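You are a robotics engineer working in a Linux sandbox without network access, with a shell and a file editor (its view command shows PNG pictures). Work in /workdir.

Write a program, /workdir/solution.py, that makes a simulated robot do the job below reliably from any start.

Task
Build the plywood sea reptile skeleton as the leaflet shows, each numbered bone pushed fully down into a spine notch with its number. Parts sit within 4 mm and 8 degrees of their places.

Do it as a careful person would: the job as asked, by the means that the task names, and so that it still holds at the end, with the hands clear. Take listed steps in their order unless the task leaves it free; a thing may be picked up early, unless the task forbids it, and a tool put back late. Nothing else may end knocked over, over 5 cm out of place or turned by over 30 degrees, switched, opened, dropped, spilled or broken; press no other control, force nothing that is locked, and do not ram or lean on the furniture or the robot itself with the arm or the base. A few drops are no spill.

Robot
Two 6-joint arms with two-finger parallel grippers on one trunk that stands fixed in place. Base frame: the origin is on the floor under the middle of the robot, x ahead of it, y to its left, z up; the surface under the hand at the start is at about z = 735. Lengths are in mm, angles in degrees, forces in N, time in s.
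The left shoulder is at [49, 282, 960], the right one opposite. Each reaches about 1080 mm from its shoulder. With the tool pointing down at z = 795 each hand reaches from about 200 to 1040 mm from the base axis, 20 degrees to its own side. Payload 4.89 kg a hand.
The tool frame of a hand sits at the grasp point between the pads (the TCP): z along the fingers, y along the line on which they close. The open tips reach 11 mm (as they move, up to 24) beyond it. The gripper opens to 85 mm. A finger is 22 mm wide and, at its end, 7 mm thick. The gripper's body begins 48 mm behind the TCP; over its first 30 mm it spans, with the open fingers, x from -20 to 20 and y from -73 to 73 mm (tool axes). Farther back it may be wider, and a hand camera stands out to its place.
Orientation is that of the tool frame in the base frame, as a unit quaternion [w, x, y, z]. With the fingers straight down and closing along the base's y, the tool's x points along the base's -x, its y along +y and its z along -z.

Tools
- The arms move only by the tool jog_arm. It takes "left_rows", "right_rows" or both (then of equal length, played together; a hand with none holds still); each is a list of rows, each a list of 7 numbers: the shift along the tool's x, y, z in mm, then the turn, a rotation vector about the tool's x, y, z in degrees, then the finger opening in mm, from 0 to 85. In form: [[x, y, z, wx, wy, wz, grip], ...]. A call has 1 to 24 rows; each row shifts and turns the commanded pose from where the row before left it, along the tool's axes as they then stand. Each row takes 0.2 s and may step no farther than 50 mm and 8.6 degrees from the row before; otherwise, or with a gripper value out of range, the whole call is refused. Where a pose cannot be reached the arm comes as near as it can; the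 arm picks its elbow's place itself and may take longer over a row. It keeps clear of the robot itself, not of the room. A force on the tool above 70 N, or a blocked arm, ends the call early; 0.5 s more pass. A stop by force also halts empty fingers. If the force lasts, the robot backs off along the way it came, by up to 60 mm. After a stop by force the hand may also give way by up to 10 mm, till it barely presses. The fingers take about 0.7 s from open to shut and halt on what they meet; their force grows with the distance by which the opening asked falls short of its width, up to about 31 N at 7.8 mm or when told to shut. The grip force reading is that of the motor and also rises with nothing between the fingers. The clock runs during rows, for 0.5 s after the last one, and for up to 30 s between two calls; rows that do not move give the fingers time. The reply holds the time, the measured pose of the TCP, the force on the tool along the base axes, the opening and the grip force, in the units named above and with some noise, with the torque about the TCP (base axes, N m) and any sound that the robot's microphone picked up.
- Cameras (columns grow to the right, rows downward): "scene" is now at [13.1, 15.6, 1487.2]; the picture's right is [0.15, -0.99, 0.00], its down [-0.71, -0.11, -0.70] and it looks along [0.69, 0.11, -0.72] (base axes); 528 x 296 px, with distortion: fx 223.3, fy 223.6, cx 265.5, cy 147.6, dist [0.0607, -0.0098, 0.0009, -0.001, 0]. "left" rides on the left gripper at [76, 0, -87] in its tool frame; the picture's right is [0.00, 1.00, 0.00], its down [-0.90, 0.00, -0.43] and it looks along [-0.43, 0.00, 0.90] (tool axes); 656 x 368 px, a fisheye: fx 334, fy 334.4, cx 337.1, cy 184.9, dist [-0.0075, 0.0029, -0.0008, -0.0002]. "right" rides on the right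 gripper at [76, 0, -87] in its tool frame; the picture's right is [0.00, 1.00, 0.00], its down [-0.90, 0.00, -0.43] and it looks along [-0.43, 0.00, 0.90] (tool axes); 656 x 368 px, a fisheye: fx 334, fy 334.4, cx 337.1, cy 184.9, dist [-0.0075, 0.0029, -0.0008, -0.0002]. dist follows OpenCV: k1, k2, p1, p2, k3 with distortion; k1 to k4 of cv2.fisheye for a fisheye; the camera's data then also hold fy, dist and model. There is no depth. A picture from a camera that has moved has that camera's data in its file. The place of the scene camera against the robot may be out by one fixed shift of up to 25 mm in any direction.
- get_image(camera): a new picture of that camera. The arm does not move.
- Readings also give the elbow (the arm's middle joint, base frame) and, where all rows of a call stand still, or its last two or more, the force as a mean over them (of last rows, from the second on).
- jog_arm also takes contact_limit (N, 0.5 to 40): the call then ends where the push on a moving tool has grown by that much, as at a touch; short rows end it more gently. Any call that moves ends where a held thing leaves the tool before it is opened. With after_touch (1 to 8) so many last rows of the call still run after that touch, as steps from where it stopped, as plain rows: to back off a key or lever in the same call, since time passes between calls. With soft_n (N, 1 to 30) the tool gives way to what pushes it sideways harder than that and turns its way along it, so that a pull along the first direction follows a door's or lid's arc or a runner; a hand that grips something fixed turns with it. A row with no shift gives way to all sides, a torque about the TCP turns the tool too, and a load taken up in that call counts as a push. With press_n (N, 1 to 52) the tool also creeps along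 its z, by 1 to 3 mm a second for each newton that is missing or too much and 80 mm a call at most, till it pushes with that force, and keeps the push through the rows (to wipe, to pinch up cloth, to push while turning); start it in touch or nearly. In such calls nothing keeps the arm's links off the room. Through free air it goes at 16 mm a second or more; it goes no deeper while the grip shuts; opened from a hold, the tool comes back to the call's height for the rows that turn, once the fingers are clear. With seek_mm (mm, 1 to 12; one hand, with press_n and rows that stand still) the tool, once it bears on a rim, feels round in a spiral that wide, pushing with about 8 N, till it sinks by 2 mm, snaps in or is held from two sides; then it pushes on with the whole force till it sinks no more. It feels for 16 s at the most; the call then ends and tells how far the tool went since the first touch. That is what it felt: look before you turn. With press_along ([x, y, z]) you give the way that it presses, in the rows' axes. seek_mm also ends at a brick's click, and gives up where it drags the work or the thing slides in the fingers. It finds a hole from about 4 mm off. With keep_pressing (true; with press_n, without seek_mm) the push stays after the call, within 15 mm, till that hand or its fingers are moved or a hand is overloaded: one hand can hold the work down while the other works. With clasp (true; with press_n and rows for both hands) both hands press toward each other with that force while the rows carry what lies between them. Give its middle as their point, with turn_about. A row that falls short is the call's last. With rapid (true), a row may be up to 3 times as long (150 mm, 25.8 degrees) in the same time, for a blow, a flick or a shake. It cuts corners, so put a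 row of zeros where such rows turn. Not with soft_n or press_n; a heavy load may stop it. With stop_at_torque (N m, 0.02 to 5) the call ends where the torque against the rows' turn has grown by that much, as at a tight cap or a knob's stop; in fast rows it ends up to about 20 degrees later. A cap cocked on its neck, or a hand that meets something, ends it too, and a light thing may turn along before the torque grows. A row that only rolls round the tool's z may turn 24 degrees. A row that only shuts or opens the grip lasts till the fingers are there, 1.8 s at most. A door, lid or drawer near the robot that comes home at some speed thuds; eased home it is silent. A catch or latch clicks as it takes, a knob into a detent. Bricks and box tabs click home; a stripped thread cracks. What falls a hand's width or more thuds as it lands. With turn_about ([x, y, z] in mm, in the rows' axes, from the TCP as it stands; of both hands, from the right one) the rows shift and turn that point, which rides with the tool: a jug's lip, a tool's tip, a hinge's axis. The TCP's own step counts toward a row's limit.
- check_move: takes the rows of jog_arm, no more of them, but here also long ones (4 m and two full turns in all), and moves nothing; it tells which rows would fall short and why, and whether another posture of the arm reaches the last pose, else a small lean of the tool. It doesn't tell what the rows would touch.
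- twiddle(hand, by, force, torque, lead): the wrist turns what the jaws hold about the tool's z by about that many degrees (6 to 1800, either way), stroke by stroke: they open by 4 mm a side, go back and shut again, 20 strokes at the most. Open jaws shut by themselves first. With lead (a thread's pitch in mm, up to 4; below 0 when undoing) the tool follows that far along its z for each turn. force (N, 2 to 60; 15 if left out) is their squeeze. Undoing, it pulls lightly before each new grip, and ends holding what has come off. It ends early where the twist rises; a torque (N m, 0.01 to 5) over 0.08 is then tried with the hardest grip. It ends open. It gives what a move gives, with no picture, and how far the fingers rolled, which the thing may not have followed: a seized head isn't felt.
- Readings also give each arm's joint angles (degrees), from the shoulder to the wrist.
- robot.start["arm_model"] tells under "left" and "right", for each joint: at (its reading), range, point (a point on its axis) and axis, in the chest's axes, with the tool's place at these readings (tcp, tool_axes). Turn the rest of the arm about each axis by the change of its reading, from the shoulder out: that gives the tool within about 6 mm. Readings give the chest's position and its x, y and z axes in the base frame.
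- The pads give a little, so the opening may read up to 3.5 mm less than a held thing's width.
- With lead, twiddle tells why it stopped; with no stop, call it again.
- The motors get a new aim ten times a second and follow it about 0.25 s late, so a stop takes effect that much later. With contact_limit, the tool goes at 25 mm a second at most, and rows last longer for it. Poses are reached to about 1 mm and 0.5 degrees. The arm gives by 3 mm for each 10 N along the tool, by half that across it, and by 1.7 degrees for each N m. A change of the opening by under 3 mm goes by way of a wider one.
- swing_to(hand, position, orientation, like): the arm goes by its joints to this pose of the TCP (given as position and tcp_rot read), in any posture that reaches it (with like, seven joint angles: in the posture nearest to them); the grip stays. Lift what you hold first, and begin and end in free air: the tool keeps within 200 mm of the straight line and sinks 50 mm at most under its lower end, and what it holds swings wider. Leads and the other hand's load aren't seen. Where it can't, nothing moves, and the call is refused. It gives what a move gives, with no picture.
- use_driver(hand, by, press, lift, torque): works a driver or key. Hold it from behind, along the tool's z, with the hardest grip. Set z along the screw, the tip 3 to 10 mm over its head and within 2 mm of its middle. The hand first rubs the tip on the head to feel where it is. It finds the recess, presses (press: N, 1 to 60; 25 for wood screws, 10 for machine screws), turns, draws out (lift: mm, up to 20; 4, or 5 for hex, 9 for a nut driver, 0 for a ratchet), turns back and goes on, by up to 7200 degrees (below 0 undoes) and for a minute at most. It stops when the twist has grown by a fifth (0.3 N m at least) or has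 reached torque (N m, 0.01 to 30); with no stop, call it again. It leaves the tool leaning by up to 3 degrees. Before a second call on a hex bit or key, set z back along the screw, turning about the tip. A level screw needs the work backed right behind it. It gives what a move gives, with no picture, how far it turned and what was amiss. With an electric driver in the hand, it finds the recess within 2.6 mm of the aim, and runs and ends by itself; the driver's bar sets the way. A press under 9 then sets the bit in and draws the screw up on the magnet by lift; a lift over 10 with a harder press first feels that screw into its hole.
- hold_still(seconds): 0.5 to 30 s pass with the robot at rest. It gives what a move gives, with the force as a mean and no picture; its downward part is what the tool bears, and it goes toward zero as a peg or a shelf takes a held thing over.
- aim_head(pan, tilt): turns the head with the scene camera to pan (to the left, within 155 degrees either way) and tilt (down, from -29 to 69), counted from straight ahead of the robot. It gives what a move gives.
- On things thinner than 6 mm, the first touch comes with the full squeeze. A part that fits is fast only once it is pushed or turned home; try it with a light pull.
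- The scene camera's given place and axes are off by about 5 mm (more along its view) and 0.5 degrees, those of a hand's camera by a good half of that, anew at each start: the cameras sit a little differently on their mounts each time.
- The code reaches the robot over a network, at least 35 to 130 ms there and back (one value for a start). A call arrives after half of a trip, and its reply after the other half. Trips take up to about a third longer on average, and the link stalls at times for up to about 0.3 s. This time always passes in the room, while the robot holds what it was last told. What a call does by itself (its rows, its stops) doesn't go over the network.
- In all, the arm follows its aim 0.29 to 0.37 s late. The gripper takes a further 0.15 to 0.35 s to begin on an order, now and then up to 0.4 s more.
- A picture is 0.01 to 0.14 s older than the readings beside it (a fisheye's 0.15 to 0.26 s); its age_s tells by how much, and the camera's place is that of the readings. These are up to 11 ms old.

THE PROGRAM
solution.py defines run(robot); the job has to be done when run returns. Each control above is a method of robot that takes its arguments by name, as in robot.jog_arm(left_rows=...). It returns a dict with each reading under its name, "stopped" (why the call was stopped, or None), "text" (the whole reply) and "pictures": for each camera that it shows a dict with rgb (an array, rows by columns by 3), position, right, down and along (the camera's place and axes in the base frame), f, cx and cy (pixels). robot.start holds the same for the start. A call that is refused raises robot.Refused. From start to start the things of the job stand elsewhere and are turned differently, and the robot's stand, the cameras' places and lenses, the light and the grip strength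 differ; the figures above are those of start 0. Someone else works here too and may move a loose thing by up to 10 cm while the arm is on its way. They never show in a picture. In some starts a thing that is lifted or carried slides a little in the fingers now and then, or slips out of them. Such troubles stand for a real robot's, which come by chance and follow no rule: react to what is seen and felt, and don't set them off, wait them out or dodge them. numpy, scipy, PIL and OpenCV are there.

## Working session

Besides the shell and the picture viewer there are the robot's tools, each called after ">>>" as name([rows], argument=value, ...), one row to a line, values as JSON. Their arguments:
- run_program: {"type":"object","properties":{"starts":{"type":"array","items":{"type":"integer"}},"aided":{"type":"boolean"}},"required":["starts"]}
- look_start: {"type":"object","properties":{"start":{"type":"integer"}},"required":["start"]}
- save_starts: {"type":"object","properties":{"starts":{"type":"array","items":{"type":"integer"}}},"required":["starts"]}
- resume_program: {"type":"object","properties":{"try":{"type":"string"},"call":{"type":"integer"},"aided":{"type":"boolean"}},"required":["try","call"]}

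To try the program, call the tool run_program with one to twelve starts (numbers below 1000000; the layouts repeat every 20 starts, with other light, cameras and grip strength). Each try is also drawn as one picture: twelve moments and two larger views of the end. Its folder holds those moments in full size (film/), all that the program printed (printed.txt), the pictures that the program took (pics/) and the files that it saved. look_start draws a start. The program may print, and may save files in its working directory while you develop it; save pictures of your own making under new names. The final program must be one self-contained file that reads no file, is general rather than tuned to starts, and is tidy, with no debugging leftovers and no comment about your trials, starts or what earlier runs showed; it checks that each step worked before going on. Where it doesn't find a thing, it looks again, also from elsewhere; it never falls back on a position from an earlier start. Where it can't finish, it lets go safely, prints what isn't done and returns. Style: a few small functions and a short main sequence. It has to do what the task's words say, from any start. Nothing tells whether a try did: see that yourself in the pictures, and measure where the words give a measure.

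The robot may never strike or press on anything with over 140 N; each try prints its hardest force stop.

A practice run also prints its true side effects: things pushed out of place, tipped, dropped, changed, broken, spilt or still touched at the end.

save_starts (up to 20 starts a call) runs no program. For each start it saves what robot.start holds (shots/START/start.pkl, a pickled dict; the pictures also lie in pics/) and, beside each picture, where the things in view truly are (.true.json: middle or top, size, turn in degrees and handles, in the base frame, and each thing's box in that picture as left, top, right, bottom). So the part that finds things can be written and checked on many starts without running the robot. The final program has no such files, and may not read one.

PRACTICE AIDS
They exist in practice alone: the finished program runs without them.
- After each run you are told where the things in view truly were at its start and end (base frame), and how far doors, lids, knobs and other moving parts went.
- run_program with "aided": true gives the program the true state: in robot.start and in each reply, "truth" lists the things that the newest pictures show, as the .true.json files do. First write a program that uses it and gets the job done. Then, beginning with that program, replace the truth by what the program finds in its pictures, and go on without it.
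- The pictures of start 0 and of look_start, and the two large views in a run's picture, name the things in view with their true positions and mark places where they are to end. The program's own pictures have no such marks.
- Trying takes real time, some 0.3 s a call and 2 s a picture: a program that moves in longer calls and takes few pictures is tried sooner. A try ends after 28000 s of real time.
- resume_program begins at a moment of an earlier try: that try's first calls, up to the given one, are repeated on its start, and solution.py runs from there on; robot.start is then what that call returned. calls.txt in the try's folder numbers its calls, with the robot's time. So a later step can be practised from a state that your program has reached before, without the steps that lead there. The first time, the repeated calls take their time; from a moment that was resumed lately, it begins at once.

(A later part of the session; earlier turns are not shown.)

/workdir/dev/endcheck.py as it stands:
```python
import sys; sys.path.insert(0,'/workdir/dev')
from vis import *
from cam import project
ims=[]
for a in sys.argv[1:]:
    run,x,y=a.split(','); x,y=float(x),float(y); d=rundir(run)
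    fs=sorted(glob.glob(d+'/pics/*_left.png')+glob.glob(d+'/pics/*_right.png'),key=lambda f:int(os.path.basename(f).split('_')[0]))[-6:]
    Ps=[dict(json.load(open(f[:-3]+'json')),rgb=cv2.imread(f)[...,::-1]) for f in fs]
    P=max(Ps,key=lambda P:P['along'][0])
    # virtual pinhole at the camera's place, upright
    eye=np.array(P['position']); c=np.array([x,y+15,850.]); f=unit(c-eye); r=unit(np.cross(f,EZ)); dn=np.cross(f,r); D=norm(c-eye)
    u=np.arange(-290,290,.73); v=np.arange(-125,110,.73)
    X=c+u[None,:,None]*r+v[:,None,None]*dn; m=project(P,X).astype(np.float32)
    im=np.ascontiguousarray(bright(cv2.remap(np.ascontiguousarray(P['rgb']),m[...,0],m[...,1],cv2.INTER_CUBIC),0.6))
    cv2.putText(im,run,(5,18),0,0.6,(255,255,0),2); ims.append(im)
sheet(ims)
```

View /workdir/v/a.png

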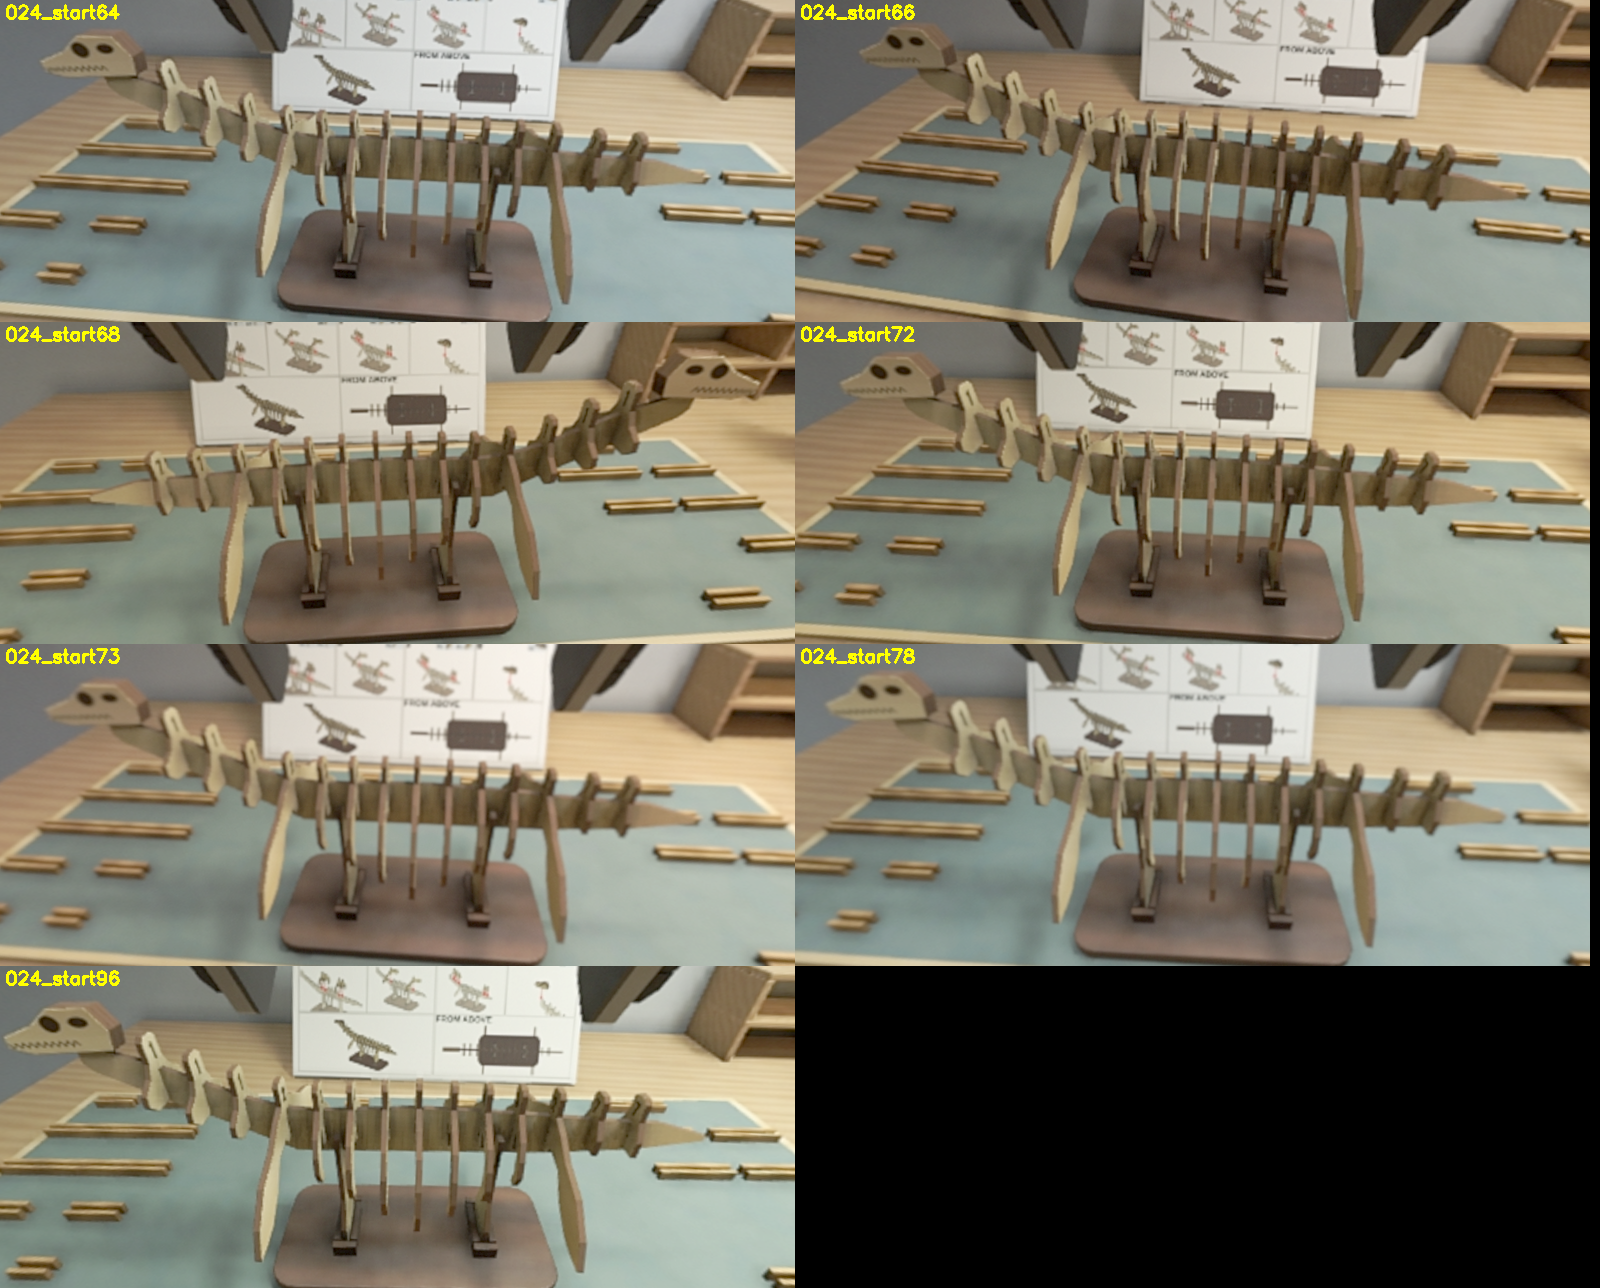

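>>> run_program(starts=[1201,3402,5607,7810,9011,12315,45617])

```text
start 1201: the program ran to its end; ended at 1117 s after 827 calls; force stops 0; side effects: none; picture: runs/025_start1201/film.png
truly, at the start (base frame, mm): dark plinth middle [411.0, 48.0, 753.0], turned 1.0 degrees; forked stand middle [755.0, 374.0, 795.0], turned -90.0 degrees; forked stand middle [755.0, 459.0, 795.0], turned -90.0 degrees; long spine middle [753.0, 80.0, 788.0], turned -90.0 degrees; neck bone middle [502.0, -225.0, 765.0], turned -90.0 degrees; neck bone middle [505.0, 460.0, 765.0], turned -90.0 degrees; neck bone middle [565.0, 364.0, 765.0], turned -90.0 degrees; flipper pair middle [690.0, 414.0, 778.0], turned -90.0 degrees; flipper pair middle [625.0, 414.0, 778.0], turned -90.0 degrees; smallest rib middle [562.0, -316.0, 775.0], turned -90.0 degrees; smallest rib middle [565.0, 459.0, 775.0], turned -90.0 degrees; small rib middle [627.0, -216.0, 779.0], turned -90.0 degrees; small rib middle [692.0, -311.0, 779.0], turned -90.0 degrees; large rib middle [627.0, -311.0, 784.0], turned -90.0 degrees; large rib middle [752.0, -206.0, 784.0], turned -90.0 degrees; largest rib middle [692.0, -201.0, 788.0], turned -90.0 degrees
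truly, at the end (base frame, mm): dark plinth middle [541.0, 75.0, 756.0], turned 90.0 degrees; forked stand middle [541.0, 20.0, 808.0], turned 180.0 degrees; forked stand middle [542.0, 130.0, 808.0], turned 180.0 degrees; long spine middle [542.0, 81.0, 888.0], turned -90.0 degrees; neck bone middle [542.0, 191.0, 885.0], turned 0.0 degrees; neck bone middle [543.0, 239.0, 906.0], turned -180.0 degrees; neck bone middle [542.0, 215.0, 896.0], turned -178.0 degrees; flipper pair middle [542.0, 165.0, 865.0], turned 180.0 degrees; flipper pair middle [541.0, -15.0, 859.0], turned 180.0 degrees; smallest rib middle [542.0, 141.0, 865.0], turned 0.0 degrees; smallest rib middle [541.0, 9.0, 864.0], turned 179.0 degrees; small rib middle [542.0, 119.0, 862.0], turned 0.0 degrees; small rib middle [541.0, 31.0, 861.0], turned 0.0 degrees; large rib middle [541.0, 53.0, 858.0], turned 0.0 degrees; large rib middle [542.0, 97.0, 858.0], turned -1.0 degrees; largest rib middle [541.0, 75.0, 854.0], turned -1.0 degrees
Trouble: the left hand got no grip on the plinth
The skeleton is built.

start 3402: the program ran to its end; ended at 1001 s after 777 calls; force stops 0; side effects: none; picture: runs/025_start3402/film.png
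truly, at the start (base frame, mm): dark plinth middle [517.0, -41.0, 756.0], turned -152.0 degrees; forked stand middle [737.0, 345.0, 795.0], turned -90.0 degrees; forked stand middle [737.0, 430.0, 795.0], turned -90.0 degrees; long spine middle [737.0, 51.0, 788.0], turned -90.0 degrees; neck bone middle [486.0, -255.0, 765.0], turned -90.0 degrees; neck bone middle [487.0, 430.0, 765.0], turned -90.0 degrees; neck bone middle [547.0, 335.0, 765.0], turned -90.0 degrees; flipper pair middle [672.0, 385.0, 778.0], turned -90.0 degrees; flipper pair middle [607.0, 385.0, 778.0], turned -90.0 degrees; smallest rib middle [546.0, -345.0, 775.0], turned -90.0 degrees; smallest rib middle [547.0, 430.0, 775.0], turned -90.0 degrees; small rib middle [611.0, -245.0, 779.0], turned -90.0 degrees; small rib middle [676.0, -340.0, 779.0], turned -90.0 degrees; large rib middle [611.0, -340.0, 784.0], turned -90.0 degrees; large rib middle [736.0, -235.0, 784.0], turned -90.0 degrees; largest rib middle [676.0, -230.0, 788.0], turned -90.0 degrees
truly, at the end (base frame, mm): dark plinth middle [525.0, 45.0, 756.0], turned -90.0 degrees; forked stand middle [524.0, -10.0, 808.0], turned 179.0 degrees; forked stand middle [525.0, 100.0, 808.0], turned 180.0 degrees; long spine middle [525.0, 51.0, 888.0], turned -91.0 degrees; neck bone middle [526.0, 161.0, 885.0], turned 1.0 degrees; neck bone middle [526.0, 209.0, 906.0], turned 179.0 degrees; neck bone middle [526.0, 185.0, 896.0], turned 177.0 degrees; flipper pair middle [526.0, 135.0, 865.0], turned 179.0 degrees; flipper pair middle [524.0, -45.0, 859.0], turned 180.0 degrees; smallest rib middle [526.0, 112.0, 865.0], turned 0.0 degrees; smallest rib middle [524.0, -21.0, 864.0], turned 179.0 degrees; small rib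 middle [525.0, 89.0, 862.0], turned -1.0 degrees; small rib middle [524.0, 1.0, 861.0], turned -1.0 degrees; large rib middle [525.0, 23.0, 858.0], turned -1.0 degrees; large rib middle [525.0, 67.0, 858.0], turned 0.0 degrees; largest rib middle [525.0, 46.0, 854.0], turned -1.0 degrees
The skeleton is built.

start 5607: the program ran to its end; ended at 1023 s after 798 calls; force stops 0; side effects: none; picture: runs/025_start5607/film.png
truly, at the start (base frame, mm): dark plinth middle [438.0, -74.0, 753.0], turned 71.0 degrees; forked stand middle [781.0, 226.0, 795.0], turned -89.0 degrees; forked stand middle [780.0, 311.0, 795.0], turned -89.0 degrees; long spine middle [785.0, -68.0, 788.0], turned -89.0 degrees; neck bone middle [539.0, -377.0, 765.0], turned -89.0 degrees; neck bone middle [530.0, 308.0, 765.0], turned -89.0 degrees; neck bone middle [592.0, 214.0, 765.0], turned -89.0 degrees; flipper pair middle [716.0, 265.0, 778.0], turned -89.0 degrees; flipper pair middle [651.0, 264.0, 778.0], turned -89.0 degrees; smallest rib middle [600.0, -466.0, 775.0], turned -89.0 degrees; smallest rib middle [590.0, 309.0, 775.0], turned -89.0 degrees; small rib middle [664.0, -365.0, 779.0], turned -89.0 degrees; small rib middle [730.0, -460.0, 779.0], turned -89.0 degrees; large rib middle [665.0, -460.0, 784.0], turned -89.0 degrees; large rib middle [789.0, -354.0, 784.0], turned -89.0 degrees; largest rib middle [729.0, -350.0, 788.0], turned -89.0 degrees
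truly, at the end (base frame, mm): dark plinth middle [572.0, -77.0, 756.0], turned 91.0 degrees; forked stand middle [573.0, -132.0, 808.0], turned -179.0 degrees; forked stand middle [572.0, -22.0, 808.0], turned -179.0 degrees; long spine middle [572.0, -70.0, 888.0], turned -89.0 degrees; neck bone middle [571.0, 39.0, 885.0], turned 1.0 degrees; neck bone middle [570.0, 88.0, 906.0], turned -180.0 degrees; neck bone middle [570.0, 64.0, 896.0], turned -178.0 degrees; flipper pair middle [571.0, 14.0, 865.0], turned -179.0 degrees; flipper pair middle [574.0, -166.0, 859.0], turned -179.0 degrees; smallest rib middle [572.0, -11.0, 865.0], turned 0.0 degrees; smallest rib middle [573.0, -142.0, 864.0], turned -179.0 degrees; small rib middle [572.0, -32.0, 862.0], turned 0.0 degrees; small rib middle [573.0, -121.0, 861.0], turned 0.0 degrees; large rib middle [573.0, -98.0, 858.0], turned 1.0 degrees; large rib middle [572.0, -54.0, 858.0], turned 1.0 degrees; largest rib middle [572.0, -76.0, 854.0], turned 1.0 degrees
The skeleton is built.

start 7810: the program ran to its end; ended at 1293 s after 1045 calls; force stops 0; side effects: none; picture: runs/025_start7810/film.png
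truly, at the start (base frame, mm): dark plinth middle [471.0, 121.0, 755.0], turned 127.0 degrees; forked stand middle [782.0, 377.0, 795.0], turned -89.0 degrees; forked stand middle [781.0, 462.0, 795.0], turned -89.0 degrees; long spine middle [785.0, 83.0, 788.0], turned -89.0 degrees; neck bone middle [538.0, -225.0, 765.0], turned -89.0 degrees; neck bone middle [531.0, 460.0, 765.0], turned -89.0 degrees; neck bone middle [592.0, 366.0, 765.0], turned -89.0 degrees; flipper pair middle [717.0, 417.0, 778.0], turned -89.0 degrees; flipper pair middle [652.0, 416.0, 778.0], turned -89.0 degrees; smallest rib middle [599.0, -314.0, 775.0], turned -89.0 degrees; smallest rib middle [591.0, 461.0, 775.0], turned -89.0 degrees; small rib middle [663.0, -214.0, 779.0], turned -89.0 degrees; small rib middle [729.0, -308.0, 779.0], turned -89.0 degrees; large rib middle [664.0, -309.0, 784.0], turned -89.0 degrees; large rib middle [788.0, -203.0, 784.0], turned -89.0 degrees; largest rib middle [728.0, -198.0, 788.0], turned -89.0 degrees
truly, at the end (base frame, mm): dark plinth middle [573.0, 76.0, 756.0], turned 91.0 degrees; forked stand middle [574.0, 21.0, 808.0], turned -179.0 degrees; forked stand middle [573.0, 130.0, 808.0], turned -179.0 degrees; long spine middle [573.0, 82.0, 888.0], turned -90.0 degrees; neck bone middle [572.0, 192.0, 885.0], turned 1.0 degrees; neck bone middle [572.0, 240.0, 906.0], turned -180.0 degrees; neck bone middle [572.0, 215.0, 896.0], turned 178.0 degrees; flipper pair middle [572.0, 166.0, 865.0], turned -180.0 degrees; flipper pair middle [574.0, -14.0, 859.0], turned -179.0 degrees; smallest rib middle [572.0, 142.0, 865.0], turned 0.0 degrees; smallest rib middle [574.0, 10.0, 864.0], turned -180.0 degrees; small rib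 middle [573.0, 120.0, 862.0], turned 0.0 degrees; small rib middle [574.0, 32.0, 861.0], turned 0.0 degrees; large rib middle [573.0, 54.0, 858.0], turned 1.0 degrees; large rib middle [573.0, 97.0, 858.0], turned 1.0 degrees; largest rib middle [573.0, 76.0, 854.0], turned 1.0 degrees
Trouble: the flipper pair slipped out of the left hand
Trouble: the tail bone slipped out of the right hand
The skeleton is built.

start 9011: the program ran to its end; ended at 1082 s after 798 calls; force stops 0; side effects: none; picture: runs/025_start9011/film.png
truly, at the start (base frame, mm): dark plinth middle [535.0, 116.0, 756.0], turned -141.0 degrees; forked stand middle [741.0, 319.0, 795.0], turned -90.0 degrees; forked stand middle [741.0, 404.0, 795.0], turned -90.0 degrees; long spine middle [741.0, 25.0, 788.0], turned -90.0 degrees; neck bone middle [491.0, -280.0, 765.0], turned -90.0 degrees; neck bone middle [491.0, 405.0, 765.0], turned -90.0 degrees; neck bone middle [551.0, 310.0, 765.0], turned -90.0 degrees; flipper pair middle [676.0, 359.0, 778.0], turned -90.0 degrees; flipper pair middle [611.0, 360.0, 778.0], turned -90.0 degrees; smallest rib middle [551.0, -370.0, 775.0], turned -90.0 degrees; smallest rib middle [551.0, 405.0, 775.0], turned -90.0 degrees; small rib middle [616.0, -270.0, 779.0], turned -90.0 degrees; small rib middle [681.0, -366.0, 779.0], turned -90.0 degrees; large rib middle [616.0, -365.0, 784.0], turned -90.0 degrees; large rib middle [741.0, -261.0, 784.0], turned -90.0 degrees; largest rib middle [681.0, -256.0, 788.0], turned -90.0 degrees
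truly, at the end (base frame, mm): dark plinth middle [529.0, 19.0, 756.0], turned -90.0 degrees; forked stand middle [529.0, -36.0, 808.0], turned 180.0 degrees; forked stand middle [529.0, 74.0, 808.0], turned 180.0 degrees; long spine middle [529.0, 25.0, 888.0], turned -90.0 degrees; neck bone middle [529.0, 135.0, 885.0], turned 0.0 degrees; neck bone middle [529.0, 183.0, 906.0], turned -180.0 degrees; neck bone middle [529.0, 159.0, 896.0], turned -180.0 degrees; flipper pair middle [529.0, 109.0, 865.0], turned -180.0 degrees; flipper pair middle [529.0, -71.0, 859.0], turned -180.0 degrees; smallest rib middle [529.0, 85.0, 865.0], turned 0.0 degrees; smallest rib middle [529.0, -47.0, 864.0], turned -180.0 degrees; small rib middle [529.0, 63.0, 862.0], turned -1.0 degrees; small rib middle [529.0, -25.0, 861.0], turned 0.0 degrees; large rib middle [529.0, -3.0, 858.0], turned -1.0 degrees; large rib middle [529.0, 41.0, 858.0], turned 0.0 degrees; largest rib middle [529.0, 19.0, 854.0], turned 1.0 degrees
The skeleton is built.

start 12315: the program ran to its end; ended at 1099 s after 826 calls; force stops 0; side effects: none; picture: runs/025_start12315/film.png
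truly, at the start (base frame, mm): dark plinth middle [470.0, -38.0, 754.0], turned 166.0 degrees; forked stand middle [795.0, 231.0, 795.0], turned -90.0 degrees; forked stand middle [795.0, 316.0, 795.0], turned -90.0 degrees; long spine middle [798.0, -63.0, 788.0], turned -90.0 degrees; neck bone middle [550.0, -371.0, 765.0], turned -90.0 degrees; neck bone middle [545.0, 314.0, 765.0], turned -90.0 degrees; neck bone middle [605.0, 219.0, 765.0], turned -90.0 degrees; flipper pair middle [730.0, 270.0, 778.0], turned -90.0 degrees; flipper pair middle [665.0, 270.0, 778.0], turned -90.0 degrees; smallest rib middle [611.0, -461.0, 775.0], turned -90.0 degrees; smallest rib middle [605.0, 314.0, 775.0], turned -90.0 degrees; small rib middle [675.0, -360.0, 779.0], turned -90.0 degrees; small rib middle [741.0, -455.0, 779.0], turned -90.0 degrees; large rib middle [676.0, -455.0, 784.0], turned -90.0 degrees; large rib middle [800.0, -349.0, 784.0], turned -90.0 degrees; largest rib middle [740.0, -345.0, 788.0], turned -90.0 degrees
truly, at the end (base frame, mm): dark plinth middle [584.0, -71.0, 756.0], turned 90.0 degrees; forked stand middle [585.0, -126.0, 808.0], turned -180.0 degrees; forked stand middle [584.0, -16.0, 808.0], turned -180.0 degrees; long spine middle [585.0, -65.0, 888.0], turned -90.0 degrees; neck bone middle [584.0, 46.0, 885.0], turned 0.0 degrees; neck bone middle [583.0, 93.0, 906.0], turned -180.0 degrees; neck bone middle [584.0, 69.0, 896.0], turned -179.0 degrees; flipper pair middle [584.0, 20.0, 865.0], turned -180.0 degrees; flipper pair middle [585.0, -160.0, 859.0], turned -180.0 degrees; smallest rib middle [584.0, -4.0, 865.0], turned 0.0 degrees; smallest rib middle [585.0, -136.0, 864.0], turned -180.0 degrees; small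 rib middle [584.0, -27.0, 862.0], turned 1.0 degrees; small rib middle [585.0, -115.0, 861.0], turned 0.0 degrees; large rib middle [585.0, -92.0, 858.0], turned 1.0 degrees; large rib middle [584.0, -49.0, 858.0], turned 0.0 degrees; largest rib middle [585.0, -70.0, 854.0], turned 1.0 degrees
The skeleton is built.

start 45617: the program ran to its end; ended at 1066 s after 840 calls; force stops 0; side effects: none; picture: runs/025_start45617/film.png
truly, at the start (base frame, mm): dark plinth middle [466.0, 147.0, 756.0], turned 175.0 degrees; forked stand middle [722.0, 279.0, 795.0], turned -88.0 degrees; forked stand middle [719.0, 364.0, 795.0], turned -88.0 degrees; long spine middle [731.0, -15.0, 788.0], turned -88.0 degrees; neck bone middle [491.0, -329.0, 765.0], turned -88.0 degrees; neck bone middle [469.0, 356.0, 765.0], turned -88.0 degrees; neck bone middle [532.0, 263.0, 765.0], turned -88.0 degrees; flipper pair middle [656.0, 316.0, 778.0], turned -88.0 degrees; flipper pair middle [591.0, 314.0, 778.0], turned -88.0 degrees; smallest rib middle [554.0, -417.0, 775.0], turned -88.0 degrees; smallest rib middle [529.0, 358.0, 775.0], turned -88.0 degrees; small rib middle [615.0, -315.0, 779.0], turned -88.0 degrees; small rib middle [683.0, -408.0, 779.0], turned -88.0 degrees; large rib middle [618.0, -410.0, 784.0], turned -88.0 degrees; large rib middle [740.0, -301.0, 784.0], turned -88.0 degrees; largest rib middle [680.0, -298.0, 788.0], turned -88.0 degrees
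truly, at the end (base frame, mm): dark plinth middle [520.0, -28.0, 756.0], turned 92.0 degrees; forked stand middle [521.0, -83.0, 808.0], turned -178.0 degrees; forked stand middle [518.0, 27.0, 808.0], turned -178.0 degrees; long spine middle [520.0, -22.0, 888.0], turned -88.0 degrees; neck bone middle [516.0, 88.0, 885.0], turned 2.0 degrees; neck bone middle [515.0, 136.0, 906.0], turned -178.0 degrees; neck bone middle [515.0, 112.0, 896.0], turned -178.0 degrees; flipper pair middle [517.0, 62.0, 865.0], turned -179.0 degrees; flipper pair middle [523.0, -118.0, 859.0], turned -178.0 degrees; smallest rib middle [518.0, 38.0, 865.0], turned 2.0 degrees; smallest rib middle [522.0, -94.0, 864.0], turned -178.0 degrees; small rib middle [518.0, 16.0, 862.0], turned 2.0 degrees; small rib middle [521.0, -72.0, 861.0], turned 2.0 degrees; large rib middle [521.0, -50.0, 858.0], turned 2.0 degrees; large rib middle [519.0, -6.0, 858.0], turned 2.0 degrees; largest rib middle [520.0, -28.0, 854.0], turned 2.0 degrees
The skeleton is built.
```

```bash
cd /workdir; cmp solution.py final_v2.py && echo same; T=400 ./py dev/endfit.py 025_start1201,541,75,-90 025_start3402,525,45,-90 025_start5607,572,-77,-89 025_start7810,573,76,-89 025_start9011,529,19,-90 025_start12315,584,-71,-90 025_start45617,520,-28,-88; ./py dev/endcheck.py 025_start1201,541,75 025_start3402,525,45 025_start5607,572,-77 025_start7810,573,76 025_start9011,529,19 025_start12315,584,-71 025_start45617,520,-28 && echo ok; cat runs/024_start*/printed.txt runs/025_start*/printed.txt | sed 's/the .* slipped out.*/slip/' | sort | uniq -c; grep -l slipped runs/02[45]_start*/printed.txt | wc -l
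```

```text
same
025_start1201 6 0.66 tail  0.1mm 3.2deg (0.67) | tail  0.3mm 1.5deg (0.69) | skull 0.4mm 3.7deg (0.59)
025_start3402 6 0.68 tail  0.2mm 1.6deg (0.69) | tail  0.4mm 1.1deg (0.73) | skull 0.6mm 3.8deg (0.64)
025_start5607 6 0.71 tail  0.1mm 2.1deg (0.72) | tail  0.1mm 1.2deg (0.76) | skull 0.5mm 3.8deg (0.66)
025_start7810 6 0.68 tail  0.2mm 1.3deg (0.69) | tail  0.1mm 0.9deg (0.74) | skull 0.5mm 1.0deg (0.64)
025_start9011 6 0.71 tail  0.1mm 0.9deg (0.72) | tail  0.2mm 0.7deg (0.77) | skull 0.5mm 3.3deg (0.65)
025_start12315 6 0.65 tail  0.1mm 1.1deg (0.67) | tail  0.2mm 0.9deg (0.71) | skull 0.6mm 3.8deg (0.63)
025_start45617 6 0.64 tail  0.2mm 2.4deg (0.66) | tail  0.1mm 1.5deg (0.72) | skull 0.5mm 3.0deg (0.61)
ok
     14 The skeleton is built.
     15 Trouble: slip
      1 Trouble: the left hand got no grip on the plinth
      1 Trouble: the plinth is not where it was
6
```

View /workdir/v/a.png

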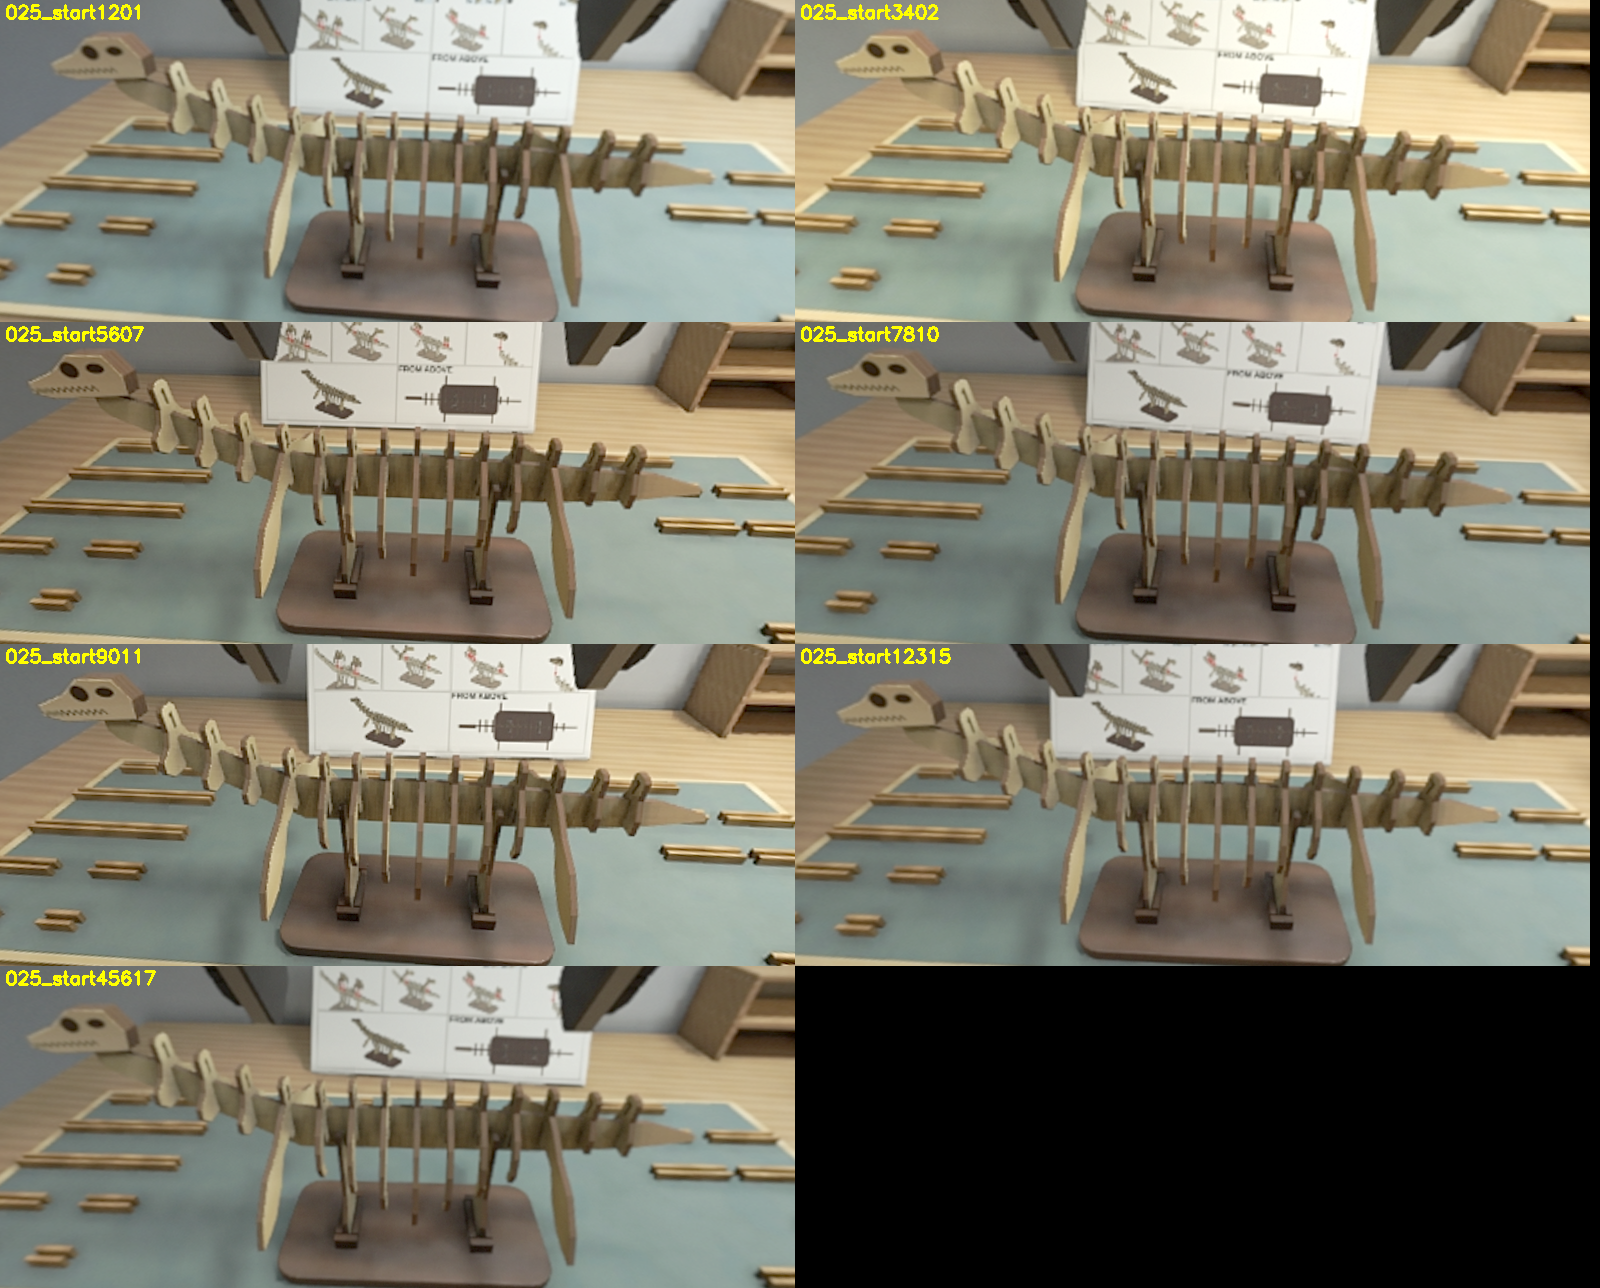

